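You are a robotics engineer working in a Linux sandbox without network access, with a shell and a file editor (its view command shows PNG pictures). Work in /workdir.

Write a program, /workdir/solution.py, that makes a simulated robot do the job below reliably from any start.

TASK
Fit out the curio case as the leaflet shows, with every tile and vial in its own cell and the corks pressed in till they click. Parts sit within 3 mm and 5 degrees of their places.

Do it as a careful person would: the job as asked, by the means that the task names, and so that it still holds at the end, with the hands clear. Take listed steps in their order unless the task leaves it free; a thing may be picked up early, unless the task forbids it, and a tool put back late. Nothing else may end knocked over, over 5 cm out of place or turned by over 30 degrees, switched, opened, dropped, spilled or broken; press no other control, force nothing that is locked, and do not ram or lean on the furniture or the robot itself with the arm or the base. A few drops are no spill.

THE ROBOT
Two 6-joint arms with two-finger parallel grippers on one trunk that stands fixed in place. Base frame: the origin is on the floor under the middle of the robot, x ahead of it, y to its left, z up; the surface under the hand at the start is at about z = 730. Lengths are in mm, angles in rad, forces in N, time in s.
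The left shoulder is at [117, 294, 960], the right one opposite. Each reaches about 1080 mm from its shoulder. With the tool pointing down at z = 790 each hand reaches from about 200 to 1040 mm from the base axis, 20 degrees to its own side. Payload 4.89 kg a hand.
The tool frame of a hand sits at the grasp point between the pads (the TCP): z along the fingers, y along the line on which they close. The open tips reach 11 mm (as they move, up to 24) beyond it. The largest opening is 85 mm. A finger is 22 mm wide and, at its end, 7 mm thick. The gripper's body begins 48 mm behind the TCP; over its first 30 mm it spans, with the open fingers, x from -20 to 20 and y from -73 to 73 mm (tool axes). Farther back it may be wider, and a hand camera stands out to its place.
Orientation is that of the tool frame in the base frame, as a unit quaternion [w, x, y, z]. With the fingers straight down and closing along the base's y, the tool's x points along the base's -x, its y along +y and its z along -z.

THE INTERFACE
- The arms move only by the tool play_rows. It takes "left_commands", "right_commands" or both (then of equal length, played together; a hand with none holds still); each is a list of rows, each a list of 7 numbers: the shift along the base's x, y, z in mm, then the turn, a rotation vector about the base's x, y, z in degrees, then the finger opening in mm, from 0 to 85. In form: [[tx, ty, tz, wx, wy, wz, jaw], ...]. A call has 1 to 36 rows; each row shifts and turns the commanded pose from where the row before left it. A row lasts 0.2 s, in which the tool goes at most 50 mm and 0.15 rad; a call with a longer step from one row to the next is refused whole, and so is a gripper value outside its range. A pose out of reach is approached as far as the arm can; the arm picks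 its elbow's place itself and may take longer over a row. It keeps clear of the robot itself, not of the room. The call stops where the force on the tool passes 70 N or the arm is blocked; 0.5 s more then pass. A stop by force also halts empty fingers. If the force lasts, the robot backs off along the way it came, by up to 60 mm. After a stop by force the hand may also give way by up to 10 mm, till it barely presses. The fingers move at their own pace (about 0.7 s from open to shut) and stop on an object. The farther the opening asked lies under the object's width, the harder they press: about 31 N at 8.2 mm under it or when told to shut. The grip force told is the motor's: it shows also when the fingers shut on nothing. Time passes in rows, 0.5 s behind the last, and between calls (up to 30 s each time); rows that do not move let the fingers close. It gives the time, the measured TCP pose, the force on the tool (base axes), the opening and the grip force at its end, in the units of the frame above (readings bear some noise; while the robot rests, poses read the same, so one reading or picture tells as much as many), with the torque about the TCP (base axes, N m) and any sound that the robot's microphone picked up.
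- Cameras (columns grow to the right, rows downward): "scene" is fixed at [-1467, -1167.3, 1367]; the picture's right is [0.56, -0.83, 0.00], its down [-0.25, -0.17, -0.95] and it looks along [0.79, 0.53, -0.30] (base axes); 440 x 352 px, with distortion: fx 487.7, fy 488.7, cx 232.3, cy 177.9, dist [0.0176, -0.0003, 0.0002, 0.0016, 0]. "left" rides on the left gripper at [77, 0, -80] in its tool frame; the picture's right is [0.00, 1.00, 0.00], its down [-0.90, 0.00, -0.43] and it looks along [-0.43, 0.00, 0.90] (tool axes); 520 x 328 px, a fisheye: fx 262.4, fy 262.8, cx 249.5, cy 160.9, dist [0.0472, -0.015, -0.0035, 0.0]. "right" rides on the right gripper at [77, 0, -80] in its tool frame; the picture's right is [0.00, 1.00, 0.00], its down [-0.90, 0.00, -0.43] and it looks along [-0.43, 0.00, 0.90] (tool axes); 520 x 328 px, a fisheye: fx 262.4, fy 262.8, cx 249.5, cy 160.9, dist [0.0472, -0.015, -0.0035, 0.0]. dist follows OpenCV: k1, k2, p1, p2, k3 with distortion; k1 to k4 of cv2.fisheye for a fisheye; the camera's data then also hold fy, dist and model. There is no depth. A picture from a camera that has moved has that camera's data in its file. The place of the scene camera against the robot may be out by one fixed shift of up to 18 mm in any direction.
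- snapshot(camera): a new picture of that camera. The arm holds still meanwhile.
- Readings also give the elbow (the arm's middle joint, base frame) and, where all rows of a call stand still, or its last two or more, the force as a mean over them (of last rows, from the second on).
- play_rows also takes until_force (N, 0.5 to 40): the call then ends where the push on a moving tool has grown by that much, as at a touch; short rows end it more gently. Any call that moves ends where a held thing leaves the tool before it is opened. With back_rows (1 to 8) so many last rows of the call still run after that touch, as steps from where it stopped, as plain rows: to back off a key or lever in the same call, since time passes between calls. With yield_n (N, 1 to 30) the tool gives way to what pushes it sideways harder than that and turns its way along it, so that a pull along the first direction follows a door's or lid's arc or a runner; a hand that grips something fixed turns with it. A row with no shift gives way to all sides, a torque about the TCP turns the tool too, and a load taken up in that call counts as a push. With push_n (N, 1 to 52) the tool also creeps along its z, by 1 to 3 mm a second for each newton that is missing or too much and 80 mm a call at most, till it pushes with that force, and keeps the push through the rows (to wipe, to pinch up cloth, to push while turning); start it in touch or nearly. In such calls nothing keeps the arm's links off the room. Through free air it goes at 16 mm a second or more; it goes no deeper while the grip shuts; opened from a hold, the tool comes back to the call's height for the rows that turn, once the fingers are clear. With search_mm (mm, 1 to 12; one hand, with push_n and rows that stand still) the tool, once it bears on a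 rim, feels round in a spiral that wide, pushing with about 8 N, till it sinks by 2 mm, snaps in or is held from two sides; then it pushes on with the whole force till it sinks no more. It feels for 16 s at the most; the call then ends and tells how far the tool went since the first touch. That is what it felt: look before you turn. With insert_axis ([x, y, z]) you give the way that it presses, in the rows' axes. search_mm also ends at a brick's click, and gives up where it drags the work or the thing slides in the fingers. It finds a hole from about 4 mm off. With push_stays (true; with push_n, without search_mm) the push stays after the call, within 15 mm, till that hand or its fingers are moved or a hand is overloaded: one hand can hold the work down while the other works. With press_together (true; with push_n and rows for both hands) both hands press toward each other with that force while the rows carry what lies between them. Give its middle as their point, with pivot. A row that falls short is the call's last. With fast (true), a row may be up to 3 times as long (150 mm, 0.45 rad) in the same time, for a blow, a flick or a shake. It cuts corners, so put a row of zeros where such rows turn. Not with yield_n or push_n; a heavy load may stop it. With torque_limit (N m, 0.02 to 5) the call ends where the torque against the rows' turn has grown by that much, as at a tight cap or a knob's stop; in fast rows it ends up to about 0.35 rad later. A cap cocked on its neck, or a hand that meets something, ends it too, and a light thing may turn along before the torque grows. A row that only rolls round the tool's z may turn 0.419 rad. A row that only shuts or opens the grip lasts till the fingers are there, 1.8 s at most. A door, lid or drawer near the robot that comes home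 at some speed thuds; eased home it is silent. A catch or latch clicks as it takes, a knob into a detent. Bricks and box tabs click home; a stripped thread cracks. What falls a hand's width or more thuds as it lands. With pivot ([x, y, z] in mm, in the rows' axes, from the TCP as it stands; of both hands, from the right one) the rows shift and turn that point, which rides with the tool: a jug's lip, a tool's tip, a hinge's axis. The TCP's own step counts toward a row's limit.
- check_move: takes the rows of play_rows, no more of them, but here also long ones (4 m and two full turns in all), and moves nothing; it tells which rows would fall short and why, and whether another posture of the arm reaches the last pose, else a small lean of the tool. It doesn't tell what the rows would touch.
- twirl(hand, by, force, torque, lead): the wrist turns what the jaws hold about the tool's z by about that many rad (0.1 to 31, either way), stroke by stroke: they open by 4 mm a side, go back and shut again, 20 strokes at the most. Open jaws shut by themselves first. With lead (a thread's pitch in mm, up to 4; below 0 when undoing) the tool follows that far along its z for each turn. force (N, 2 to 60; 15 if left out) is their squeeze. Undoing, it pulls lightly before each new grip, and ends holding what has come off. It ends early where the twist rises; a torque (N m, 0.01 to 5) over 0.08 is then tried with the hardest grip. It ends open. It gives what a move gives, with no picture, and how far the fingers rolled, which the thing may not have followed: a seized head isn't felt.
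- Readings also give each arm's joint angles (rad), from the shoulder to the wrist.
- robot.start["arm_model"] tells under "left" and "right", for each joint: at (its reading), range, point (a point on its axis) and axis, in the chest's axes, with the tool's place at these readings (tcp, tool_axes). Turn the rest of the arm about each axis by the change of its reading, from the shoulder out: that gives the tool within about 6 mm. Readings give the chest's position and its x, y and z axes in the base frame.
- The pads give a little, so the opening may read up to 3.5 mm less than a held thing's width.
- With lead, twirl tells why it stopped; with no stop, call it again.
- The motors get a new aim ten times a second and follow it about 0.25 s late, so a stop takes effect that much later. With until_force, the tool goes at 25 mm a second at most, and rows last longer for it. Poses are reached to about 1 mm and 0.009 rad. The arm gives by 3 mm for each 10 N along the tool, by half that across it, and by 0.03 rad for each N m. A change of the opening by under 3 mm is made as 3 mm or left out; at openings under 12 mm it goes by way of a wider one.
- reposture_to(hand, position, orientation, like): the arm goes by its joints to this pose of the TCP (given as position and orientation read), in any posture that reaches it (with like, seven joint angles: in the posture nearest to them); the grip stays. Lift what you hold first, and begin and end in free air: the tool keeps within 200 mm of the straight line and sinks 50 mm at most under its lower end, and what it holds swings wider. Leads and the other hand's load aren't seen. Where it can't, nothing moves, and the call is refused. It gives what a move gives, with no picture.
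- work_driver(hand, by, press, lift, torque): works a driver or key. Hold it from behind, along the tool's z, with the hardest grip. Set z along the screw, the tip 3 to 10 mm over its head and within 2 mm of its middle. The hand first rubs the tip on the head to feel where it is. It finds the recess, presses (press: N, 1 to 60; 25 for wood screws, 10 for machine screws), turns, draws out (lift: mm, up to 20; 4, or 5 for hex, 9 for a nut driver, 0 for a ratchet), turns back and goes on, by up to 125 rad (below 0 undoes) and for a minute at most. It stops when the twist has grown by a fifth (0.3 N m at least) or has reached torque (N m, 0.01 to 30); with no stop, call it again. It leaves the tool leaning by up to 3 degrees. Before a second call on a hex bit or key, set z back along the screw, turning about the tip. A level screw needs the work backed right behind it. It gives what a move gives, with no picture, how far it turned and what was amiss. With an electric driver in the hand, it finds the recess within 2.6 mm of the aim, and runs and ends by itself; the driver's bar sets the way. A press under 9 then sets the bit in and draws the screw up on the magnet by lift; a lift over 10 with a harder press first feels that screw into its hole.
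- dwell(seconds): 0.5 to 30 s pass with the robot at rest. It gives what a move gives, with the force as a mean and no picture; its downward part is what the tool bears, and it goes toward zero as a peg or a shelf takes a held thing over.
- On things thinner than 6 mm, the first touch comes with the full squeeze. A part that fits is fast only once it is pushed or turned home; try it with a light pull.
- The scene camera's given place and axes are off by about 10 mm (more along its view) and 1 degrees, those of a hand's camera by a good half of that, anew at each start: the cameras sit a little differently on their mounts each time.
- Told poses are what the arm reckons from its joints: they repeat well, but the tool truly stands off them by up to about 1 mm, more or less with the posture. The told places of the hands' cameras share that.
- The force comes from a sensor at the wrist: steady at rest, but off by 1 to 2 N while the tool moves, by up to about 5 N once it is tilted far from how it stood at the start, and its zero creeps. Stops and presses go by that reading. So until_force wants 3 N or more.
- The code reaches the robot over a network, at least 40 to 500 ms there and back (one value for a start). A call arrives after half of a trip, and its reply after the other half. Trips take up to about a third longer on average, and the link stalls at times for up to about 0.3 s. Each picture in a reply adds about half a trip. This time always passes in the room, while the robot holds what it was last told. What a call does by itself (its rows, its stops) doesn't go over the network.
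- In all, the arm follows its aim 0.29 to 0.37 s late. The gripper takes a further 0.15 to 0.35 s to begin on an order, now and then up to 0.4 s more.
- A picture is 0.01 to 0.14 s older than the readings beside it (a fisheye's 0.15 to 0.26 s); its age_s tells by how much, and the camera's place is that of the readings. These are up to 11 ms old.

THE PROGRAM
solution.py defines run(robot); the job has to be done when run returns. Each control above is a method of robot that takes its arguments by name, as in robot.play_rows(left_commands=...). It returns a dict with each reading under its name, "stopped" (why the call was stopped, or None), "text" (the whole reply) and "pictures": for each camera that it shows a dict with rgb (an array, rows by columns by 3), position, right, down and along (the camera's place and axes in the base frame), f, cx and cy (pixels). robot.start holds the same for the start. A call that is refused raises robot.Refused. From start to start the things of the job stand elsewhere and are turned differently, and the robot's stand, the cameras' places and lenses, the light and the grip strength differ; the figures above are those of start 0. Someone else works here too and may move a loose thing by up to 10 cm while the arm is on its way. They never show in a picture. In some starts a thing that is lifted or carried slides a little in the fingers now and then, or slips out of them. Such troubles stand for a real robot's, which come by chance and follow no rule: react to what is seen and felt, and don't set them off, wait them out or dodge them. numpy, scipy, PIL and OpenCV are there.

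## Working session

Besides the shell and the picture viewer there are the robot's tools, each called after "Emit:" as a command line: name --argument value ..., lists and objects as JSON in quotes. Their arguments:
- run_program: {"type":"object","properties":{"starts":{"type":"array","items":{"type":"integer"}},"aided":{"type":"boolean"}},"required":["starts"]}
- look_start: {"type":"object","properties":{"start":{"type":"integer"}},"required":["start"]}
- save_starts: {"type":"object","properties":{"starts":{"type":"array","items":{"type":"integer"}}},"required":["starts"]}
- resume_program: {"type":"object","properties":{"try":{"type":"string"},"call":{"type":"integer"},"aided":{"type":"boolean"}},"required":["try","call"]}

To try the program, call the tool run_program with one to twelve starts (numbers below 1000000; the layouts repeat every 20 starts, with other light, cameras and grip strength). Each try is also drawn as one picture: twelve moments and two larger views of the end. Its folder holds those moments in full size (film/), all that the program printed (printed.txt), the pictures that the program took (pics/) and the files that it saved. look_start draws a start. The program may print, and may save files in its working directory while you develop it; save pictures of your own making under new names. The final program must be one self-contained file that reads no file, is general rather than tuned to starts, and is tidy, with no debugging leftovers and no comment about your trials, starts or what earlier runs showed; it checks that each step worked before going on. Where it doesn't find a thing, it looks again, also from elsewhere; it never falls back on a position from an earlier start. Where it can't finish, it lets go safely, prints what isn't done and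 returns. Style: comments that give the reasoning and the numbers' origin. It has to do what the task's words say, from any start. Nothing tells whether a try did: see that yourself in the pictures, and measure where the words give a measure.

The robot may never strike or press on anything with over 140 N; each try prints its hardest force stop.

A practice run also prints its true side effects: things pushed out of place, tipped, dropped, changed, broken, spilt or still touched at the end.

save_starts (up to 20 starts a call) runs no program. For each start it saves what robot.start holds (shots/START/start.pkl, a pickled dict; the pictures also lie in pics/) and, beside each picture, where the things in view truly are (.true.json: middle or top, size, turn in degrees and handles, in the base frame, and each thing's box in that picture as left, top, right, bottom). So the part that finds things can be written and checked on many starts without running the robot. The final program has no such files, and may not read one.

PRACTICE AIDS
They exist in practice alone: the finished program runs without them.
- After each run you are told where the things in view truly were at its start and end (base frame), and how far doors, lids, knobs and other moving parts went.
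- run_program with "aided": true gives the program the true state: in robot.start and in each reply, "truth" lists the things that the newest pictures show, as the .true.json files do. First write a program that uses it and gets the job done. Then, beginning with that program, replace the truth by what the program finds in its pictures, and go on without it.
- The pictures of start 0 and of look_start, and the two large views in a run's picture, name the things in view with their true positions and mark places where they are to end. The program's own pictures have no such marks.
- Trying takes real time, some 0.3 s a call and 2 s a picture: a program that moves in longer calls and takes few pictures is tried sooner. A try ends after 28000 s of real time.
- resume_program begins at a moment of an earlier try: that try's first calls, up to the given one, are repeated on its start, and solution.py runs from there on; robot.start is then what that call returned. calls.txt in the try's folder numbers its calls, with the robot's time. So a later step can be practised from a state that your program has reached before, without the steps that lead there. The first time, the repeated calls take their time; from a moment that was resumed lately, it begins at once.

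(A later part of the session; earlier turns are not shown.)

```bash
cd /workdir; wc -l src/*; cat dev/mk.sh; cat src/a_head.py src/b_view.py src/c_hand.py
```

```text
   127 src/a_head.py
   290 src/b_view.py
   181 src/c_hand.py
   188 src/d_case.py
   268 src/e_parts.py
    73 src/f_leaflet.py
   106 src/g_bench.py
   176 src/h_lost.py
    99 src/i_seat.py
   557 src/j_job.py
  2065 total
#!/bin/bash
# build solution.py from the sources (+ an optional experiment that overrides run)
cat /workdir/src/[a-z]_*.py > /workdir/solution.py
if [ -n "$1" ]; then cat /workdir/dev/devhead.py "$@" >> /workdir/solution.py; fi
python3 -m py_compile /workdir/solution.py
"""Fit out the curio case as its leaflet shows."""
from collections import namedtuple
from contextlib import suppress
from functools import partial
from itertools import permutations, product

import cv2
import numpy as np
from scipy.ndimage import gaussian_filter1d
from scipy.optimize import least_squares, linear_sum_assignment
from scipy.sparse import coo_matrix
from scipy.sparse.csgraph import dijkstra
from scipy.spatial.transform import Rotation

# ----------------------------------------------------------------------------------------------
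# The kit, in mm, as measured on calibrated close pictures. The case's frame lies in the middle of
# its rim, x along its length, z up.
# ----------------------------------------------------------------------------------------------
PITCH = 50.0                       # from cell to cell: 46 of room and 4 of divider
CASE_OUT = (106.0, 81.0)           # half sizes of the rim, outside ...
CASE_IN = (98.0, 73.0)             # ... and inside
WALL = CASE_OUT[0] - CASE_IN[0]
FLOOR_Z, MAT_Z = -20.0, -24.0      # the case's floor and the mat it stands on
CORNERS = (32.0, 8.0, 6.0)         # length, width and height of the strips that hold the case
SOCKET_Z = -6.0                    # top of the white blocks that take the vials
SOCKET_HALF, RING_R, HOLE_R = 21.8, 17.7, 12.4
CELLS = [(x, y) for y in (PITCH, 0.0, -PITCH) for x in PITCH * np.array([1.5, 0.5, -0.5, -1.5])]
LONG_HALF, SHORT_HALF = 101.0, 76.0
DIVIDER_T, DIVIDER_H = 4.0, 20.0
SLOT_GRIP = 3.0                    # how far a divider's end reaches into its slot
CHOCK = (7.0, 2.75, 9.0)           # half sizes and height of the four that hold a waiting divider
TILE_HALF, TILE_H = 22.0, 14.0
VIAL_R, VIAL_H = 12.0, 52.0
PIGMENT_R, PIGMENT_H, LABEL_FOOT = 10.8, 36.0, 17.0
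CORK_R, CORK_H, CORK_HEAD = 8.7, 18.0, 10.0
WOOD_TINT, CORK_TINT = np.array([0.30, 0.0, -0.30]), np.array([0.34, 0.02, -0.36])
DARK_TINT = np.array([0.17, -0.02, -0.15])     # the cut edges of dividers and tiles
MAT_T = 10.6                       # how far the table lies below the mat
PLAN_SCALE = 0.445                 # of the leaflet's picture from above
TABLE_Z = 730.0                    # the task's rough figure; only where the first search starts
HOVER = 22.0                       # a held part is lowered by feel from this far above its place
UP = np.array([0.0, 0.0, 1.0])


class Trouble(Exception):
    """A step has not worked out."""


class Lost(Trouble):
    """A part is nowhere to be seen, so another try would be of no use."""


# ----------------------------------------------------------------------------------------------
# Poses are 4 x 4 matrices; angles are in degrees.
# ----------------------------------------------------------------------------------------------
def pose(position=(0, 0, 0), rotation=None):
    out = np.eye(4)
    out[:3, 3] = position
    if rotation is not None:
        out[:3, :3] = rotation
    return out


def turn(*rotvec):
    return Rotation.from_rotvec(rotvec, degrees=True).as_matrix()


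def rotvec_of(rotation):
    return Rotation.from_matrix(rotation).as_rotvec(degrees=True)


def angle_between(frame, other):
    return np.linalg.norm(rotvec_of(frame[:3, :3].T @ other[:3, :3]))


def flat_pose(x, y, z, yaw):
    return pose((x, y, z), turn(0, 0, yaw))


def nudge(six):
    """The pose of three shifts and a rotation vector."""
    return pose(six[:3], turn(*six[3:]))


def moved(frame, shift):
    """The frame shifted along the base's axes."""
    return pose(frame[:3, 3] + shift, frame[:3, :3])


def carry(frame, points):
    return np.asarray(points, float) @ frame[:3, :3].T + frame[:3, 3]


def local(frame, points):
    return (np.asarray(points, float) - frame[:3, 3]) @ frame[:3, :3]


def bearing(vector):
    return np.degrees(np.arctan2(vector[1], vector[0]))


def wrap(angle, period=360.0):
    return (angle + period / 2) % period - period / 2


def heading(yaw):
    return turn(0, 0, yaw)[:, 0]


def tilt_of(axis):
    return np.degrees(np.arccos(np.clip(axis[2], -1, 1)))


def tool_axes(yaw, lean=0.0):
    """Fingers down, the camera looking toward yaw; lean swings the fingers that way too."""
    return turn(0, 0, yaw) @ turn(0, -lean, 0) @ np.diag([-1.0, 1.0, -1.0])


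def tip_length(gap):
    """How far the fingertips reach beyond the TCP: they swing on 57 mm links, 24 shut, 11 open."""
    return np.sqrt(57.15 ** 2 - (gap / 2 - 5) ** 2) - 32.6


def box_corners(xs, ys, zs):
    return np.array([(x, y, z) for x in xs for y in ys for z in zs], float)


# ----------------------------------------------------------------------------------------------
# Pictures
# ----------------------------------------------------------------------------------------------
class View:
    """A hand camera's fisheye picture with the pose that it was taken from."""

    def __init__(self, picture, tool, gap, mount_error):
        self.rgb = np.asarray(picture["rgb"], np.float32)
        self.focal = np.array([picture["f"], picture.get("fy", picture["f"])])
        self.centre = np.array([picture["cx"], picture["cy"]])
        self.dist = np.asarray(picture.get("dist", np.zeros(4)))[:4]
        u, _, vt = np.linalg.svd(np.stack([picture[k] for k in ("right", "down", "along")], 1))
        self.told = pose(picture["position"], u @ vt)
        self.tool, self.gap = tool, gap
        self.correct(mount_error)

    def correct(self, mount_error):
        self.camera = self.told @ mount_error
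        self.eye = self.camera[:3, 3]
        self.clear = self.clear_pixels()

    def stretch(self, angle):
        return 1 + sum(k * angle ** (2 * i + 2) for i, k in enumerate(self.dist))

    def project(self, points, camera=None):
        camera = self.camera if camera is None else camera
        seen = local(camera, points)
        off_axis = np.maximum(np.hypot(seen[..., 0], seen[..., 1]), 1e-9)
        # Beyond 1.3 rad, outside the picture, the lens polynomial would fold back.
        angle = np.arctan2(off_axis, seen[..., 2])
        scale = angle * self.stretch(np.minimum(angle, 1.3)) / off_axis
        return seen[..., :2] * scale[..., None] * self.focal + self.centre

    def rays(self, pixels):
        """Unit rays in the camera's own axes."""
        flat = (np.asarray(pixels, float) - self.centre) / self.focal
        radius = np.maximum(np.linalg.norm(flat, axis=-1), 1e-9)
        angle = radius
        for _ in range(6):
            angle = radius / self.stretch(angle)
        return np.concatenate([flat * (np.sin(angle) / radius)[..., None],
                               np.cos(angle)[..., None]], -1)

    def clear_pixels(self):
        """Where the picture shows the room: not the gripper, not the lens's black corners."""
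        height, width = self.rgb.shape[:2]
        mask = np.zeros((height, width), np.uint8)
        cv2.circle(mask, tuple(int(c) for c in self.centre), int(1.08 * self.focal[0]), 1, -1)
        inner, tip = self.gap / 2, tip_length(self.gap)
        finger = np.vstack([box_corners((-12, 12), (inner - 0.5, inner + 8), (tip + 1,)),
                            box_corners((-12, 12), (inner - 0.5, inner + 15), (tip - 10, tip - 42))])
        links = np.vstack([box_corners((-15, 15), (inner - 0.5, inner + 22), (tip - 40,)),
                           box_corners((-20, 20), (inner, inner + 33), (tip - 50,)),
                           box_corners((-20, 20), (min(inner, 10), 64), (-60,))])
        body = box_corners((-38, 38), (-45, 45), (-62, -70))
        for part in (finger, finger * (1, -1, 1), links, links * (1, -1, 1), body):
            # The middles of all edges go in too, since the lens bends straight lines.
            outline = self.project(carry(self.tool, (part[:, None] + part[None]).reshape(-1, 3) / 2))
            cv2.fillConvexPoly(mask, cv2.convexHull(np.round(outline).astype(np.int32)), 0)
        mask[:2], mask[-2:], mask[:, :2], mask[:, -2:] = 0, 0, 0, 0
        return mask

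    def sample(self, pixels):
        """Colours at a two-dimensional array of pixels, and which of them are clear."""
        pixels = np.ascontiguousarray(pixels, np.float32)
        return (np.maximum(cv2.remap(self.rgb, pixels, None, cv2.INTER_CUBIC), 0),
                cv2.remap(self.clear, pixels, None, cv2.INTER_NEAREST) > 0)

    def colours(self, points):
        """The colours of those points that can be seen."""
        colours, clear = self.sample(self.project(points)[None])
        return colours[clear]


class TopView:
    """A picture redrawn true to scale on a frame's x-y plane: columns along x, rows along y."""

    def __init__(self, view, frame, half_x, half_y, step=1.0):
        self.frame, self.step = frame, step
        self.x, self.y = np.meshgrid(np.arange(-half_x, half_x + step / 2, step),
                                     np.arange(-half_y, half_y + step / 2, step))
        self.points = carry(frame, np.stack([self.x, self.y, 0 * self.x], -1))
        self.rgb, self.clear = view.sample(view.project(self.points))

    def mean(self, image, shape, size):
        """At each place, the image's mean over shape(x, y), which reaches size mm from there."""
        ticks = np.arange(-np.ceil(size / self.step), np.ceil(size / self.step) + 1) * self.step
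        kernel = shape(*np.meshgrid(ticks, ticks)).astype(np.float32)
        return cv2.filter2D(image.astype(np.float32), -1, kernel / kernel.sum())

    def ring_mean(self, image, inner, outer):
        return self.mean(image, lambda x, y: (np.hypot(x, y) >= inner) & (np.hypot(x, y) <= outer),
                         outer)

    def against_ground(self):
        """Each place's brightness over that of the ground round it, and how unlike the ground it
        is, from 0 to 1. The ground is the median over 130 mm, wider than any part with its shadow."""
        filled = np.where(self.clear[..., None], self.rgb, np.median(self.rgb[self.clear], axis=0))
        ground = cv2.medianBlur(np.clip(filled, 0, 255).astype(np.uint8), int(65 / self.step) * 2 + 1)
        ratio = (brightness(self.rgb) + 4) / (brightness(ground) + 4)
        unlike = np.maximum(distance(tint(self.rgb), tint(ground + 0.0)) / 0.25, np.abs(np.log(ratio)) / 0.6)
        return ratio, np.minimum(unlike, 1.0)

    def peaks(self, score, least, apart, most):
        """Row and column of the score's highest peaks."""
        score, found = score.copy(), []
        while len(found) < most and score.max() > least:
            at = np.unravel_index(score.argmax(), score.shape)
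            found.append(at)
            score[np.hypot(self.x - self.x[at], self.y - self.y[at]) < apart] = -np.inf
        return found


def brightness(rgb):
    return rgb.mean(-1)


def tint(rgb):
    """A colour without its brightness, so that shade and exposure drop out."""
    return (rgb + 4) / (brightness(rgb)[..., None] + 4) - 1


def shade_free(rgb):
    """A colour as four numbers, in which shade counts for little."""
    return np.concatenate([tint(rgb), 0.4 * np.log(brightness(rgb) + 4)[..., None]], -1)


def distance(a, b):
    return np.linalg.norm(a - b, axis=-1)


# ----------------------------------------------------------------------------------------------
# Outlines, and fitting them to the edges in pictures. An outline is an array (n, 2, 3): points on
# a thing's edges, each with the edge's direction, running anticlockwise round the face it bounds.
# ----------------------------------------------------------------------------------------------
def line(start, end, spacing=2.5):
    start, end = np.array(start, float), np.array(end, float)
    length = distance(start, end)
    count = max(2, int(length / spacing))
    points = start + (np.arange(count)[:, None] + 0.5) / count * (end - start)
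    return np.stack([points, np.tile((end - start) / length, (count, 1))], 1)


def rectangle(half_x, half_y, centre=(0, 0, 0), spacing=2.5, corner=2.0):
    """Its four sides, short of the corners, which blur rounds off."""
    x, y, a, b = half_x, half_y, half_x - corner, half_y - corner
    sides = [((x, -b), (x, b)), ((a, y), (-a, y)), ((-x, b), (-x, -b)), ((-a, -y), (a, -y))]
    return np.vstack([line(np.r_[p, 0] + centre, np.r_[q, 0] + centre, spacing) for p, q in sides])


def circle(radius, centre=(0, 0, 0), count=40):
    angle = np.arange(count) * 2 * np.pi / count
    cos, sin = np.cos(angle), np.sin(angle)
    return np.stack([radius * np.stack([cos, sin, 0 * cos], 1) + centre,
                     np.stack([-sin, cos, 0 * cos], 1)], 1)


def box_outline(eye, half_x, half_y, height):
    """A box seen from the eye, above it: its top's far edges, its top's near edges, and the edges
    that end the side faces in view."""
    corners = np.array([(half_x, -half_y), (half_x, half_y), (-half_x, half_y), (-half_x, -half_y)])
    shows = [eye[0] > half_x, eye[1] > half_y, eye[0] < -half_x, eye[1] < -half_y]
    far, near, sides = ([np.zeros((0, 2, 3))] for _ in range(3))
    for i in range(4):
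        start, end = np.r_[corners[i], 0], np.r_[corners[(i + 1) % 4], 0]
        length = distance(start, end)
        inset = (end - start) / length
        foot = line(start + inset, end - inset, min(2.0, length / 12))
        (near if shows[i] else far).append(foot + [height * UP, 0 * UP])
        if shows[i]:
            sides.append(foot)
        if shows[i] != shows[i - 1]:
            ends = (start + (height - 1) * UP, start + UP)
            sides.append(line(*(ends if shows[i] else ends[::-1])))
    return np.vstack(far), np.vstack(near), np.vstack(sides)


def cylinder_outline(eye, radius, low, high, top_radius=None):
    """An upright cylinder's silhouette as seen from above, from the eye."""
    toward = bearing(eye)
    spread = np.degrees(np.arccos(radius / max(np.hypot(*eye[:2]), radius)))
    top, foot = circle(top_radius or radius, (0, 0, high)), circle(radius, (0, 0, low))
    near = np.abs(wrap(bearing(foot[:, 0].T) - toward)) < spread
    lines = [top[~near], foot[near]]
    if spread > 45:
        down, up = radius * heading(toward - spread), radius * heading(toward + spread)
        lines += [line(down + high * UP, down + low * UP), line(up + low * UP, up + high * UP)]
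    return np.vstack(lines)


def place(frame, outline):
    return np.stack([carry(frame, outline[:, 0]), outline[:, 1] @ frame[:3, :3].T], 1)


class Edges:
    """The edges that a picture shows within reach (mm) of an outline.

    Colours are read across the outline, from inside to outside, and the steepest step is the edge.
    If inside(colours) tells how much a colour is like the thing's own, only its fall counts.
    """

    def __init__(self, view, outline, reach, inside=None, least=3.0):
        points, along = outline[:, 0], outline[:, 1]
        sight = points - view.eye
        self.depth = np.linalg.norm(sight, axis=1)
        across = np.cross(sight, along)
        across /= np.linalg.norm(across, axis=1, keepdims=True)
        # Steps of a quarter pixel; two more pixels on each side feed the smoothing.
        step = np.median(self.depth) / view.focal[0] / 4
        count = int(reach / step) + 8
        offsets = np.arange(-count, count + 1) * step
        colours, clear = view.sample(view.project(points[:, None] + offsets[:, None] * across[:, None]))
        if inside is None:
            slope = np.linalg.norm(gaussian_filter1d(colours, 2.0, axis=1, order=1), axis=2)
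        else:
            slope = -gaussian_filter1d(inside(colours), 2.0, axis=1, order=1)
        # Only true peaks count, and of two alike the nearer one.
        peak = (slope >= np.roll(slope, 1, 1)) & (slope > np.roll(slope, -1, 1))
        merit = slope * peak * (np.abs(offsets) <= reach) * (1 - 0.4 * (offsets / reach) ** 2)
        rows, best = np.arange(len(points)), np.clip(merit.argmax(1), 1, 2 * count - 1)
        before, top, after = (slope[rows, best + k] for k in (-1, 0, 1))
        shift = 0.5 * (before - after) / np.minimum(before - 2 * top + after, -1e-6)
        self.view, self.outline, self.seen = view, outline, clear.all(1)
        self.across, self.slope, self.step = across, slope * clear, step
        self.found = self.seen & (merit[rows, best] * 4 > least)
        edge = points + (offsets[best] + np.clip(shift, -1, 1) * step)[:, None] * across
        rays = local(view.camera, edge)
        self.rays = rays / np.linalg.norm(rays, axis=1, keepdims=True)

    def votes(self, shifts):
        """How much edge lies under the outline for each of many ways to shift its points."""
        index = np.round((shifts * self.across).sum(-1) / self.step).astype(int) + self.slope.shape[1] // 2
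        strength = np.sqrt(np.maximum(self.slope, 0))
        return strength[np.arange(len(strength)), np.clip(index, 0, strength.shape[1] - 1)].sum(-1)

    def misses(self, outline, camera=None):
        """By how many mm the rays to the found edges pass the outline as it now lies."""
        camera = self.view.camera if camera is None else camera
        outline = outline[self.found]
        across = np.cross(outline[:, 0] - camera[:3, 3], outline[:, 1])
        across /= np.linalg.norm(across, axis=1, keepdims=True)
        return ((self.rays[self.found] @ camera[:3, :3].T) * across).sum(1) * self.depth[self.found]


def slide_outline(view, frame, outlines, reach, swing):
    """Try all shifts within reach, and turns within swing, in the frame's plane; keep the best.
    This does not get caught on the wrong one of two parallel edges, as a fit may."""
    ticks = np.linspace(-1, 1, 17)
    tries = box_corners(reach * ticks, reach * ticks, np.unique(swing * ticks[::2]))
    votes = np.zeros(len(tries))
    for outline, inside in outlines(view, frame):
        if len(outline):
            round_z = np.radians(np.cross(UP, outline[:, 0]))
            shifts = tries[:, None] * (1, 1, 0) + tries[:, None, 2:] * round_z
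            edges = Edges(view, place(frame, outline), 1.5 * reach, inside)
            votes += edges.votes(shifts @ frame[:3, :3].T)
    x, y, yaw = tries[votes.argmax()]
    return frame @ flat_pose(x, y, 0, yaw)


def fit_outline(views, frame, outlines, freedom, reaches, shift=None):
    """Move a frame till its outlines lie on the pictures' edges.

    outlines(view, frame) lists (outline in the frame, inside or None). freedom holds the spread
    expected of each of the six shifts and turns, 0 for none; shift(frame, six) applies them.
    Gives the frame and the share of the visible outline that lies on an edge.
    """
    shift = shift or (lambda base, six: base @ nudge(six))
    freedom = np.array(freedom, float)
    free, start, six, share = freedom > 0, frame, np.zeros(6), 0.0
    for reach in reaches:
        sets = [(outline, Edges(view, place(frame, outline), reach, inside))
                for view in views for outline, inside in outlines(view, frame) if len(outline)]
        seen = sum(edges.seen.sum() for _, edges in sets)
        if sum(edges.found.sum() for _, edges in sets) < 12:
            return frame, 0.0

        def misses(values):
            six[free] = values
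            now = shift(start, six)
            return np.concatenate([edges.misses(place(now, outline)) for outline, edges in sets]
                                  + [0.3 * values / freedom[free]])

        fit = least_squares(misses, six[free], loss="cauchy", f_scale=max(0.25, reach / 8))
        pixel = 4 * sets[0][1].step
        share = (np.abs(misses(fit.x)[:-free.sum()]) < max(0.6, 0.8 * pixel)).sum() / max(seen, 25)
        frame = shift(start, six)
    return frame, share


# ----------------------------------------------------------------------------------------------
# The arm
# ----------------------------------------------------------------------------------------------
class Hand:
    """One arm with its gripper, force sensor and camera."""

    def __init__(self, robot, side):
        self.robot, self.side, self.heard = robot, side, ""
        self.read(robot.start)
        self.aim = self.tool.copy()           # the commanded pose, as well as it is known
        self.jaw = min(85.0, self.gap)
        self.mount_error = np.eye(4)
        self.first_view = self.view_of(robot.start)
        self.mount = np.linalg.inv(self.tool) @ self.first_view.told
        model = robot.start["arm_model"][side]
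        chest = pose(robot.start["chest position"], np.array(robot.start["chest axes"]).T)
        self.joint_points = carry(chest, model["point"])
        self.joint_axes = np.array(model["axis"]) @ chest[:3, :3].T
        self.joint_zero, self.joint_range = np.array(model["at"]), np.array(model["range"])
        self.model_tool = chest @ pose(model["tcp"], np.array(model["tool_axes"]).T)

    def read(self, reply):
        w, x, y, z = reply[self.side + "_orientation"]
        self.tool = pose(reply[self.side + "_position"], Rotation.from_quat([x, y, z, w]).as_matrix())
        self.at = self.tool[:3, 3]
        self.gap = reply[self.side + "_finger_gap"]
        self.joints = np.array(reply[self.side + "_joint angles"])
        self.force = np.array(reply.get(self.side + "_mean force", reply[self.side + "_ft_force"]))
        self.moment = np.array(reply[self.side + "_moment"])
        self.heard += reply.get("heard") or ""
        self.reply = reply

    def view_of(self, reply):
        return View(reply["pictures"][self.side], self.tool, self.gap, self.mount_error)

    def look(self):
        return self.view_of(self.robot.snapshot(camera=self.side))

    # -- reach ---------------------------------------------------------------------------------
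    def forward(self, joints):
        """The tool's pose at these joint angles, and how each joint would move it."""
        link, axes, points = np.eye(4), [], []
        for point, axis, angle in zip(self.joint_points, self.joint_axes, joints - self.joint_zero):
            axes.append(link[:3, :3] @ axis)
            points.append(carry(link, point))
            rotation = cv2.Rodrigues(axis * angle)[0]
            link = link @ pose(point - rotation @ point, rotation)
        tool = link @ self.model_tool
        return tool, np.hstack([np.cross(axes, tool[:3, 3] - np.array(points)),
                                200 * np.array(axes)]).T

    def posture(self, target):
        """The joint angles for a pose, or None if it can't be reached with room to spare."""
        # Start as the arm stood at first, swung round to the target and with the wrist unwound.
        joints = self.joint_zero.copy()
        swing = np.radians(wrap(bearing(target[:3, 3] - self.joint_points[0])
                                - bearing(self.model_tool[:3, 3] - self.joint_points[0])))
        joints[0] += swing * self.joint_axes[0, 2]
        yaw = np.radians(bearing(target[:3, 1]) - bearing(self.model_tool[:3, 1]))
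        joints[6] = wrap(joints[6] + (yaw - swing) * self.joint_axes[6, 2], 2 * np.pi)
        for _ in range(25):
            tool, slopes = self.forward(joints)
            error = np.r_[target[:3, 3] - tool[:3, 3],
                          200 * cv2.Rodrigues(target[:3, :3] @ tool[:3, :3].T)[0].ravel()]
            if np.abs(error).max() < 0.5:
                low, high = self.joint_range.T
                room = np.minimum(joints - low, high - joints)[high > low]
                # An elbow nearly straight leaves no reach for corrections.
                return joints if room.min() > 0.12 and joints[3] > 0.35 else None
            step = slopes.T @ np.linalg.solve(slopes @ slopes.T + 100 * np.eye(6), error)
            joints += step * min(1.0, 0.4 / np.abs(step).max())
        return None

    def reaches(self, *targets):
        return all(self.posture(target) is not None for target in targets)

    # -- moves ---------------------------------------------------------------------------------
    def play(self, steps, **options):
        """Play steps (shift and turn) with the jaw as it is set; gives why they stopped, or None."""
        for first in range(0, len(steps), 36):
            part = np.array(steps[first:first + 36], float)
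            rows = [[*map(float, step), float(self.jaw)] for step in part]
            self.read(self.robot.play_rows(**{self.side + "_commands": rows}, **options))
            if self.reply["stopped"] or "push_n" in options:
                self.aim = self.tool.copy()
                if "left the tool" in (self.reply["stopped"] or ""):
                    raise Trouble("it slipped out of the fingers")
                return self.reply["stopped"]
            for step in part:
                self.aim = pose(self.aim[:3, 3] + step[:3], turn(*step[3:]) @ self.aim[:3, :3])
        return None

    def steps_to(self, target, start=None, speed=30.0):
        """Straight steps of at most speed mm and 7 degrees (a row allows 50 and 8.6)."""
        start = self.aim if start is None else start
        whole = np.r_[target[:3, 3] - start[:3, 3], rotvec_of(target[:3, :3] @ start[:3, :3].T)]
        count = int(np.ceil(max(np.linalg.norm(whole[:3]) / speed, np.linalg.norm(whole[3:]) / 7, 1)))
        return [whole / count] * count

    def go(self, *targets, speed=30.0):
        """Through free air along these poses, then at rest long enough for a sharp picture."""
        for way in (targets, targets[-1:]):
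            stopped = self.trace(list(way), speed)
            if stopped:
                raise Trouble(f"the arm {stopped}")
            error = self.error(way[-1])
            if np.abs(error[:3]).max() < 3 and np.abs(error[3:]).max() < 2:
                # Readings scatter round the commanded pose, so they slowly put its bookkeeping right.
                self.aim = pose(self.aim[:3, 3] - 0.3 * error[:3], turn(*(-0.3 * error[3:])) @ self.aim[:3, :3])
                return
            # After a push the commanded pose lay deeper than was known; in free air that shows.
            self.aim = self.tool.copy()
        raise Trouble("the arm fell short of its goal")

    def trace(self, poses, speed=30.0, **options):
        """Along these poses, with at least a row to each; gives why it stopped, or None."""
        steps = [step for start, end in zip([self.aim] + poses, poses) for step in self.steps_to(end, start, speed)]
        return self.play(steps + [np.zeros(6)] * 2, **options)

    def touch(self, target, force):
        """Slowly toward a pose, till the push has grown by that force; gives whether it has."""
        return bool(self.play(self.steps_to(target, speed=3.0), until_force=force))

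    def above(self, target, height):
        """A pose raised to at least a height, and drawn in if it would else be out of reach there."""
        raised = moved(target, max(0.0, height - target[2, 3]) * UP)
        drawn_in = (moved(raised, -back * heading(outward(self, target[:3, 3]))) for back in range(0, 120, 20))
        return next((nearer for nearer in drawn_in if self.reaches(nearer)), raised)

    def rise(self, height):
        if self.aim[2, 3] < height - 2:
            self.go(self.above(self.aim, height))

    def error(self, target):
        return np.r_[target[:3, 3] - self.at, rotvec_of(target[:3, :3] @ self.tool[:3, :3].T)]

    def swing_to(self, target, via=(), speed=30.0):
        """Go to a pose by way of these points, turning as the joints would on their direct way,
        which keeps the wrist within its range."""
        goal = self.posture(target)
        if goal is None:
            raise Trouble("a pose is out of reach")
        points = np.vstack([self.aim[:3, 3], *via, target[:3, 3]])
        along = np.r_[0, np.cumsum(distance(points[1:], points[:-1]) + 1e-6)]
        count = int(max(along[-1] / speed, np.degrees(np.abs(goal - self.joints).max()) / 5)) + 1
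        way = [pose([np.interp(share * along[-1], along, column) for column in points.T],
                    self.forward(self.joints + share * (goal - self.joints))[0][:3, :3])
               for share in np.arange(1, count) / count]
        if len(via) and not self.reaches(*way[::3]):
            return self.swing_to(target, (), speed)
        self.go(*way, target)

    def travel(self, target, clear_z):
        """Up to the height clear_z if below it, over to the target, and down to it."""
        self.rise(clear_z)
        self.swing_to(self.above(target, clear_z))
        if target[2, 3] < clear_z:
            self.go(target)

    def set_jaw(self, opening):
        # The fingers start up to 0.75 s late and need 0.7 s for their whole way.
        self.jaw = float(np.clip(opening, 0, 85))
        self.play([np.zeros(6)] * 7)

    def looking_at(self, point, range_, yaw, lean):
        """The tool's pose that has the point in the middle of the picture, range_ mm away."""
        axes = tool_axes(yaw, lean)
        return pose(point - axes @ (self.mount[:3, 3] + range_ * self.mount[:3, 2]), axes)

    def hull(self, gap):
        """Points on fingers, links, body, camera and wrist, in the tool's frame."""
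        def block(*spans):
            return box_corners(*(np.linspace(*span, 5) for span in spans))

        tip = tip_length(gap)
        side = np.vstack([block((-11, 11), (gap / 2, gap / 2 + 7), (tip, tip - 40)),
                          block((-20, 20), (0, gap / 2 + 33), (tip - 50, -78))])
        return np.vstack([side, side * (1, -1, 1), block((-40, 40), (-45, 45), (-62, -150)),
                          block((57, 100), (-25, 25), (-65, -110)), block((-55, 55), (-55, 55), (-150, -280))])
```

```bash
cd /workdir; cat src/d_case.py src/e_parts.py
```

```text
# ----------------------------------------------------------------------------------------------
# The case, which also serves to calibrate the hand camera
# ----------------------------------------------------------------------------------------------
def find_rings(view, frame, half, step):
    """Sockets on a plane: a coloured ring round a darker hole, on white. Gives (score, place)s."""
    top = TopView(view, frame, half, half, step)
    white = top.ring_mean(top.rgb, RING_R + 1.5, SOCKET_HALF)
    ring = top.ring_mean(top.rgb, HOLE_R + 1, RING_R - 1)
    hole = top.ring_mean(top.rgb, 0, HOLE_R - 1.5)
    # The same colour all the way round tells a ring from a patchwork of other things.
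    spread = top.ring_mean((tint(top.rgb) ** 2).sum(-1), HOLE_R + 1, RING_R - 1) \
        - (top.ring_mean(tint(top.rgb), HOLE_R + 1, RING_R - 1) ** 2).sum(-1)
    colourful = np.minimum(distance(tint(ring), tint(white)), distance(tint(ring), tint(hole)))
    darker = 1 - brightness(hole) / np.maximum(white.min(-1), 10)
    score = np.clip(colourful - np.sqrt(np.abs(spread)), 0, 0.6) * np.clip(darker, 0, 1)
    score *= top.ring_mean(top.clear, 0, RING_R) > 0.97
    return [(score[at], top.points[at]) for at in top.peaks(score, 0.04, 30, 3)]


def case_outline(sockets):
    rim = np.vstack([rectangle(*CASE_OUT, spacing=4), rectangle(*CASE_IN, spacing=4)])
    # Leave out the rim's inner edge where the slots break it, halfway between the cells.
    x, y = rim[:, 0, 0], rim[:, 0, 1]
    lengthwise = np.abs(rim[:, 1, 0]) > 0.5
    parts = [rim[np.abs(wrap(np.where(lengthwise, x, y + PITCH / 2), PITCH)) > 5]]
    for cell in sockets:
        centre = (*cell, SOCKET_Z)
        parts += [circle(RING_R, centre), circle(HOLE_R, centre),
                  rectangle(SOCKET_HALF, SOCKET_HALF, centre, spacing=4)]
    return np.vstack(parts)


def match_case(view, rings):
    """The case's pose and the sockets' cells that best explain three rings and the rim."""
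    seen = rings[:, :2] @ (1, 1j)
    best = (0.0, None, None)
    for sockets in permutations(CELLS, 3):
        # Cells 6 to 11 would give the same case turned by 180 degrees.
        if sockets[0] not in CELLS[:6]:
            continue
        # As complex numbers, a turn and a scale are one factor. The scale tells how far along
        # their rays the rings really lie.
        cells = np.array(sockets) @ (1, 1j)
        factor, offset = np.polyfit(cells, seen, 1)
        if abs(abs(factor) - 1) > 0.2 or np.abs(factor * cells + offset - seen).max() > 6:
            continue
        middle = view.eye + (np.array([offset.real, offset.imag, rings[0, 2]]) - view.eye) / abs(factor)
        frame = flat_pose(*(middle - SOCKET_Z * UP), np.angle(factor, deg=True))
        frame, share = fit_outline([view], frame, lambda *_: [(case_outline(sockets), None)],
                                   (8, 8, 20, 1, 1, 5), (5, 3, 2))
        best = max(best, (share, frame, sockets), key=lambda found: found[0])
    return best


def calibrate(views, case, sockets, height_known):
    """Solve for the camera's error on its mount and the case's pose, from views all round it."""
    def unpack(values):
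        return nudge(values[:6]), case @ flat_pose(*values[6:8], 0 if height_known else values[8], values[9])

    def solve(misses, values, scale):
        # The task puts the mount within about 6 mm and 0.6 degrees; that is a weak prior.
        return least_squares(lambda v: np.r_[misses(v), 0.2 * v[:6] / (6, 6, 6, 0.6, 0.6, 0.6)],
                             values, loss="cauchy", f_scale=scale).x

    # First from the rings' middles, which are found even when the camera is 15 mm out.
    centres = np.array([(*cell, SOCKET_Z) for cell in sockets])
    sightings = [(view, centre, view.project(found[0][1]))
                 for view in views for centre in centres
                 for found in [find_rings(view, case @ pose(centre), 42, 0.7)]
                 if found and distance(found[0][1], carry(case, centre)) < 22]
    if len(sightings) < 2 * len(views):
        raise Trouble("the case is not where it seemed to be")

    def ring_misses(values):
        mount_error, frame = unpack(values)
        return np.concatenate([view.project(carry(frame, centre), view.told @ mount_error) - pixel
                               for view, centre, pixel in sightings])

    values = solve(ring_misses, np.zeros(10), 1.5)
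    outline = case_outline(sockets)
    for reach in (2.5, 1.5):
        for view in views:
            view.correct(unpack(values)[0])
        sets = [Edges(view, place(unpack(values)[1], outline), reach, least=8) for view in views]

        def edge_misses(values):
            mount_error, frame = unpack(values)
            placed = place(frame, outline)
            return np.concatenate([edges.misses(placed, edges.view.told @ mount_error) for edges in sets])

        values = solve(edge_misses, values, 0.3)
    if np.median(np.abs(edge_misses(values))) > 0.4:
        raise Trouble("the pictures of the case do not agree")
    for view in views:
        view.correct(unpack(values)[0])
    return unpack(values)


def spot_rings(view):
    """The likeliest sockets in a picture from afar, at whatever height they fit best."""
    best = []
    for z in TABLE_Z + 30 + np.array([0, -30, 30, -70, 70]):
        below = view.eye + view.camera[:3, 2] * (z - view.eye[2]) / min(view.camera[2, 2], -0.5)
        rings = find_rings(view, flat_pose(*below[:2], z, 0), 480, 2.0)
        best = max(best, rings, key=lambda found: sum(score for score, _ in found))
    return best


def outward(hand, point):
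    """The bearing from the arm's foot to a point."""
    return bearing(point - hand.joint_points[0])


def look_from_afar(hand, point, height):
    """Look at a point from as steeply above as the arm can, keeping the hand at that height."""
    for lean in (-15, 0, 15, 30):
        target = hand.looking_at(point, 380, outward(hand, point), lean)
        target[2, 3] = max(target[2, 3], height)
        if hand.reaches(target):
            hand.travel(target, target[2, 3])
            return hand.look()
    return None


def find_case(hands):
    """Gives the hand that is to do the job, the case's rough pose and the sockets' cells."""
    hints = sorted((ring for hand in hands for ring in spot_rings(hand.first_view)),
                   key=lambda ring: -ring[0])
    places = [point for _, point in hints[:3]]
    # If the first pictures give no lead, the whole half circle before the robot is scanned.
    places += [750 * heading(yaw) + (TABLE_Z + 30) * UP for yaw in (0, -30, 30, -60, 60, -90, 90)]
    height = min(hand.at[2] for hand in hands)
    for point in places:
        for _ in range(3):
            hand, other = sorted(hands, key=lambda h: distance(h.joint_points[0], point))
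            park(other)
            view = look_from_afar(hand, point, height)
            rings = np.array([centre for _, centre in spot_rings(view)] if view else [])
            if len(rings) == 3:
                share, case, sockets = match_case(view, rings)
                if share > 0.5:
                    hand, other = sorted(hands, key=lambda h: distance(h.joint_points[0], case[:3, 3]))
                    park(other)
                    return hand, flat_pose(*case[:3, 3], bearing(case[:3, 0])), sockets
            if not len(rings):
                break
            point = rings[0]
    raise Trouble("the case was not found")


def park(hand):
    """High up before its own shoulder, the idle hand is out of the other's way."""
    spot = hand.joint_points[0] + (380, 0, 0)
    spot[2] = max(hand.at[2], TABLE_Z + 350)
    if distance(hand.at, spot) > 60:
        hand.travel(pose(spot, tool_axes(0)), spot[2])


def facing(hand, case):
    """The bearing across the case that leads away from the arm."""
    away = outward(hand, case[:3, 3])
    return away + wrap(bearing(case[:3, 1]) - away, 180)


def measure_case(hand, case, sockets):
    """Calibrate on near and far views, from both ends and one side, upright and leaning."""
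    views = []
    for yaw, lean, range_ in ((90, -25, 250), (90, 0, 165), (0, 15, 230), (0, -25, 240),
                              (0, -8, 165), (-90, 0, 165), (-90, -25, 250)):
        for yaw in facing(hand, case) + yaw * np.array([1.0, 0.7, 0.4]):
            target = hand.looking_at(case[:3, 3], range_, yaw, lean)
            if hand.reaches(target):
                hand.travel(target, case[2, 3] + 100)
                views.append(hand.look())
                break
    if len(views) < 4:
        raise Trouble("the case is too far away to be seen from all sides")
    hand.mount_error, case = calibrate(views, case, sockets, False)
    # From above, a higher case and a lower camera look much alike. A touch on the rim tells which.
    yaw = facing(hand, case)
    rim = pose(case[:3, 3] - (CASE_OUT[1] - 4) * heading(yaw) + tip_length(0) * UP, tool_axes(yaw))
    hand.jaw = 0.0
    hand.travel(moved(rim, 15 * UP), case[2, 3] + 100)
    if hand.touch(moved(rim, -8 * UP), 4) and abs(hand.at[2] - rim[2, 3]) < 5:
        hand.mount_error, case = calibrate(views, moved(case, (hand.at[2] - rim[2, 3]) * UP), sockets, True)
    return case, views


# ----------------------------------------------------------------------------------------------
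# The parts. A part's frame lies in the middle of its foot, z up.
# ----------------------------------------------------------------------------------------------
TILE_FACE = rectangle(18, 18)[:, 0]              # where a tile shows its own colour ...
KNOB_FACE = circle(5, count=16)[:, 0]            # ... and where that of its knob


OWN, PALE, DARK, OUTSIDE, MARK = range(5)        # what a point of a part's shape should show


class Grip:
    """A way to hold a part: the tool's pose in the part's frame, the least and most that the jaws
    then read, and what it gives away against the best way."""

    def __init__(self, tool, widths, cost):
        self.tool, self.widths, self.cost = tool, widths, cost
        self.opening = widths[1] + 12


class Part:
    """A loose thing: how to know it, how to hold it, and its seat in the case's frame."""

    swing = 0                          # how far a first estimate of it may be turned; 0 if round
    period = 30                        # a turn after which it is the same again
    short_by = 0.0                     # how far above its seat it is let go
    marks = tips = np.zeros((0, 3))    # points that tell its top from its foot; points that hardly show
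    paint = mark_paint = None          # its colour and that of its marks, the mat's brightness being 100
    steady = 10                        # let go with no more tilt than this, it comes to stand upright
    doubt = 0.7                        # of least_share, what will do where it is expected
    sure_score = 0.46                  # other things do not look as much like it as this

    def __init__(self, name, seat):
        self.name, self.seat = name, seat
        self.frame = None                     # where it was last seen
        self.home = None                      # where it stood at first
        self.fallen = False                   # whether it may now lie anyhow
        self.confirmed = False                # whether a survey has just found it where it was
        self.failed = []                      # poses of the tool that have failed to take it
        self.pressed = False                  # whether it has been tried where it fell in its seat
        self.done = False

    def grips(self):
        return self.grips_at(self.grip_z, self.overhang, self.widths)

    def grips_at(self, height, overhang, widths, cost=0):
        """Grips with the tool's axis leaning against the part's and meeting it at a height, which
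        the fingertips pass by overhang. Leaning by more than 0, the camera is uppermost."""
        tip = tip_length(np.mean(widths))
        return [Grip(pose(height * UP, tool_axes(yaw, -lean)) @ pose((share * overhang - tip) * UP),
                     widths, cost + 100 * (1 - share) + 30 * (lean < 0))
                for lean in (0, 20, 30, 45, 60, 90, 120, 135, 160, -30, -45, -60, -90, -120, -135)
                for yaw in range(0, 360, self.period) for share in (1, 0.5)]

    def seats(self, case):
        return [case @ self.seat @ flat_pose(0, 0, 0, spin) for spin in range(0, 360, self.period)]

    def seat_taken(self, case):
        """The seat in which it lies, as far as a search can tell; or None."""
        for seat in self.seats(case):
            x, y, z = local(seat, self.middle_point()) - self.centre * UP
            turned = angle_between(seat, self.frame)
            if max(abs(x), abs(y)) < 4.5 and -4 < z < 4 + self.short_by and turned < (12 if self.swing else 28):
                return seat
        return None

    def seen_at(self, frame):
        """Note a new frame. Of the spins that look alike, it most likely has the one it had."""
        self.frame = min((frame @ flat_pose(0, 0, 0, spin) for spin in range(0, 360, self.period)),
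                         key=lambda spun: angle_between(spun, self.frame))

    def missed(self, grip):
        """After a grip that failed, it may have been knocked over; and the next must be another."""
        self.fallen = True
        self.failed.append(self.frame @ grip.tool)

    def middle_point(self):
        return carry(self.frame, self.centre * UP)

    def corners(self):
        return np.vstack([box_corners((-x, x), (-y, y), (0, z)) for x, y, z in self.blocks])

    def fit(self, view, frame):
        """The part's frame, if it stands upright near that one, and the share of its outline seen."""
        frame = slide_outline(view, frame, self.outlines, 8, self.swing)
        return fit_outline([view], frame, self.outlines, (6, 6, 0, 0, 0, self.swing), (2.5, 1.5))

    def sightings(self, view, bench):
        """The frames of all such parts that stand on the mat in a picture, the clearest first."""
        half = view.eye[2] - bench.ground          # out to 45 degrees from straight down
        top = TopView(view, flat_pose(*view.eye[:2], bench.ground + self.middle, 0), half, half, half / 220)
        outside = (np.abs(local(bench.case, top.points)[..., :2]) > np.add(CASE_OUT, 12)).any(-1)
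        found = [self.fit(view, flat_pose(*point[:2], bench.ground, yaw))
                 for point, yaw in self.spot(top, top.clear & outside & bench.before_leaflet(top.points, 30))
                 if bench.vacant(point, self)]
        return [frame for frame, share in sorted(found, key=lambda f: -f[1]) if share > self.least_share]


class Divider(Part):
    swing, period, middle, least_share = 2, 180, DIVIDER_H / 2, 0.6
    depth, short_by, centre = DIVIDER_H, 6.5, DIVIDER_H / 2
    paint, sure_score, doubt = 95 * (1 + WOOD_TINT), 0.5, 1.0

    def __init__(self, name, seat, half):
        super().__init__(name, seat)
        self.half = half
        self.blocks = self.cores = [(half, DIVIDER_T / 2, DIVIDER_H)]
        self.prisms = [(rectangle(half, DIVIDER_T / 2, spacing=14, corner=0), 0, DIVIDER_H, (DARK, OWN, DARK))]
        # Long dividers are notched from above, short ones from below.
        self.marks = box_corners((-PITCH, 0, PITCH), (0,), (13, 17)) if half == LONG_HALF \
            else box_corners((-PITCH / 2, PITCH / 2), (0,), (3, 7))

    def grips(self):
        """By its faces, a little past half its height; or, if it lies flat, by its edges, which
        on the mat leaves the fingertips less than half its thickness to pass its middle."""
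        ways = [(roll, (1.5, 6.0), past, cost) for roll in (0, 180) for past, cost in ((1, 0), (-2, 50))] \
            + [(roll, (16.5, 22.0), past, cost) for roll in (90, -90) for past, cost in ((6, 0), (1.8, 50))]
        return [Grip(pose((x, 0, self.centre), turn(roll, 0, 0) @ tool_axes(yaw))
                     @ pose((past - tip_length(np.mean(widths))) * UP), widths, cost + 2 * abs(x))
                for roll, widths, past, cost in ways for yaw in (0, 180) for x in (0, 25, -25, 50, -50)]

    def outlines(self, view, frame):
        # Brown wood has less blue in it than anything it is seen against.
        far, _, sides = box_outline(local(frame, view.eye), self.half, DIVIDER_T / 2, DIVIDER_H)
        return [(np.vstack([far, sides]), lambda rgb: -rgb[..., 2])]

    def spot(self, top, free):
        """Dark brown streaks of the right length; from aside the ends look up to 16 mm longer."""
        wood = (distance(tint(top.rgb), WOOD_TINT) < 0.3) & (top.against_ground()[0] < 0.85) & free
        count, labels = cv2.connectedComponents(np.uint8(top.ring_mean(wood, 0, 4) > 0.15))
        # A long one that runs out of sight must not pass for a short one.
        cut_off = top.ring_mean(top.clear, 0, 5) < 0.99
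        for label in set(range(1, count)) - set(labels[cut_off]):
            points = top.points[wood & (labels == label)]
            if len(points) > 100:
                axis = np.linalg.eigh(np.cov(points.T))[1][:, -1]
                along = (points - points.mean(0)) @ axis
                if -8 < np.ptp(along) - 2 * self.half < 16:
                    yield points.mean(0) + axis * (along.max() + along.min()) / 2, bearing(axis)


class Tile(Part):
    swing, period, middle, least_share = 10, 90, TILE_H / 2, 0.45
    widths, grip_z, overhang, depth = (12.0, 33.0), TILE_H + 17, 9.0, -FLOOR_Z
    blocks = [(TILE_HALF, TILE_HALF, TILE_H), (14, 14, TILE_H + 32)]
    cores = [blocks[0], (6, 6, TILE_H + 16)]
    prisms = [(rectangle(TILE_HALF, TILE_HALF, spacing=8), 0, TILE_H, (DARK, DARK, OWN))]
    centre, tips = 10.0, circle(9, (0, 0, TILE_H + 19), 8)[:, 0]
    marks = circle(4, (0, 0, TILE_H + 15), 6)[:, 0]
    steady, looks = 35, None
    portrait = viewpoint = None        # its last picture on the mat, and the tool's pose to it then

    def grips(self):
        """By the knob; or, since the knob of a toppled tile is out of reach, by two sides."""
        return super().grips() + self.grips_at(TILE_H / 2, 8.0, (40.0, 46.0), 150)

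    def outlines(self, view, frame):
        # The sides are black, darker than both the top and the ground.
        eye, face = local(frame, view.eye), self.top_colour(view, frame)
        if face is None:
            return []
        return [(outline[~self.behind_knob(eye, outline[:, 0])], inside) for outline, inside in
                zip(box_outline(eye, TILE_HALF, TILE_HALF, TILE_H),
                    (lambda rgb: -100 * distance(shade_free(rgb), shade_free(face)),
                     brightness, lambda rgb: -brightness(rgb)))]

    def top_colour(self, view, frame):
        face = TILE_FACE + TILE_H * UP
        colours = view.colours(carry(frame, face[~self.behind_knob(local(frame, view.eye), face)]))
        return np.median(colours, axis=0) if len(colours) >= 8 else None

    @staticmethod
    def behind_knob(eye, points):
        """Which points the knob may hide; the knobs are up to 30 mm wide and 32 high."""
        hidden = np.zeros(len(points), bool)
        for z in TILE_H + np.arange(4, 33, 4):
            crossing = points + (eye - points) * ((z - points[:, 2]) / (eye[2] - points[:, 2]))[:, None]
            hidden |= np.hypot(crossing[:, 0], crossing[:, 1]) < 15
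        return hidden

    def looks_in(self, view, frame):
        """The colours of face and knob, the ground beside the tile counting as 100; or None."""
        face = self.top_colour(view, frame)
        knob, ground = (view.colours(carry(frame, points))
                        for points in (KNOB_FACE + (TILE_H + 18) * UP, circle(40)[:, 0]))
        if face is None or min(len(knob), len(ground)) < 8:
            return None
        return np.array([face, np.median(knob, axis=0)]) * 100 / np.median(brightness(ground))

    @staticmethod
    def likeness(view, frame, half=18):
        """The edges of knob and face from above; their shades change once the walls shadow them."""
        top = TopView(view, frame @ pose(TILE_H * UP), half, half)
        slopes = np.gradient(shade_free(cv2.GaussianBlur(top.rgb, (0, 0), 1.2)), axis=(0, 1))
        return np.float32(np.square(slopes).sum((0, 3)) ** 0.25)

    def as_portrayed(self, view, frame):
        """Whether, seen from the same place as its portrait was, face and knob are where they were.
        An edge left on a wall would tilt it by 25 degrees and shift the knob by 10 mm or more."""
        match = cv2.matchTemplate(self.likeness(view, frame, 28), self.portrait, cv2.TM_CCOEFF_NORMED)
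        shift = np.subtract(np.unravel_index(match.argmax(), match.shape), 10)
        return match.max() > 0.5 and np.abs(shift).max() <= 4

    def spot(self, top, free):
        """Patches of a tile's size that are unlike the ground, with ground round them."""
        _, unlike = top.against_ground()
        score = top.ring_mean(unlike, 12, TILE_HALF) - top.ring_mean(unlike, 36, 42)
        score *= (top.ring_mean(top.clear, 0, 32) > 0.98) & free
        # A square's edges repeat every 90 degrees, so four times their bearing adds up.
        slope = cv2.Sobel(unlike, -1, 1, 0) + 1j * cv2.Sobel(unlike, -1, 0, 1)
        fourfold = np.abs(slope) * np.exp(4j * np.angle(slope))
        for at in top.peaks(score, 0.35, 40, 14):
            near = np.abs(np.hypot(top.x - top.x[at], top.y - top.y[at]) - 26) < 8
            yield top.points[at], np.angle(fourfold[near].sum(), deg=True) / 4


class Vial(Part):
    middle, least_share = (LABEL_FOOT + PIGMENT_H) / 2, 0.4
    widths, grip_z, overhang, depth = (20.0, 26.0), 33.0, 9.0, SOCKET_Z - FLOOR_Z
    blocks = [(VIAL_R, VIAL_R, VIAL_H)]
    cores = [(8, 8, VIAL_H)]
    prisms = [(circle(PIGMENT_R, count=16), 1.5, LABEL_FOOT, (PALE, PALE, None)),
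              (circle(VIAL_R, count=16), LABEL_FOOT, PIGMENT_H, (None, OWN, PALE))]
    centre, tips = 19.0, np.vstack([circle(VIAL_R, count=8), circle(8, (0, 0, VIAL_H), 8)])[:, 0]

    def __init__(self, name, seat, colour):
        super().__init__(name, seat)
        self.colour, self.paint = colour, 100 * (1 + colour)

    def outlines(self, view, frame):
        # The glass hardly shows; the pigment's top and the label of the same colour do.
        hue = self.colour / np.linalg.norm(self.colour)
        return [(cylinder_outline(local(frame, view.eye), VIAL_R, LABEL_FOOT, PIGMENT_H, PIGMENT_R),
                 lambda rgb: rgb @ hue)]

    def spot(self, top, free):
        return round_patches(top, alike(tint(top.rgb), self.colour) & free, VIAL_R)


class Cork(Part):
    middle, least_share = CORK_H - CORK_HEAD / 2, 0.7
    widths, grip_z, overhang, depth = (13.5, 19.5), middle, 3.5, CORK_H - CORK_HEAD
    paint, sure_score = 105 * (1 + CORK_TINT), 0.58
    blocks = [(CORK_R, CORK_R, CORK_H)]
    cores = [(6, 6, CORK_H)]
    prisms = [(circle(CORK_R, count=16), depth, CORK_H, (OWN, OWN, OWN)), (circle(6.2, count=12), 0, depth, (OWN, OWN, None))]
    centre, tips = 10.5, circle(5.5, count=8)[:, 0]

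    def outlines(self, view, frame):
        return [(cylinder_outline(local(frame, view.eye), CORK_R, CORK_H - CORK_HEAD, CORK_H),
                 lambda rgb: rgb[..., 0] - rgb[..., 2])]

    def spot(self, top, free):
        return round_patches(top, alike(tint(top.rgb), CORK_TINT) & free, CORK_R)


def alike(tints, colour):
    """Which tints have a colour's hue and, though blur or glass may pale them, enough of it."""
    strength = tints @ colour / (colour @ colour)
    astray = distance(tints, strength[..., None] * colour) / np.linalg.norm(colour)
    return (strength > 0.4) & (astray < 0.3 * strength)


def round_patches(top, mask, radius):
    score = top.ring_mean(mask, 0, radius - 1) - 2 * top.ring_mean(mask, radius + 5, radius + 10)
    score *= top.ring_mean(top.clear, 0, radius + 3) > 0.97
    return [(top.points[at], 0.0) for at in top.peaks(score, 0.55, 2 * radius, 8)]
```

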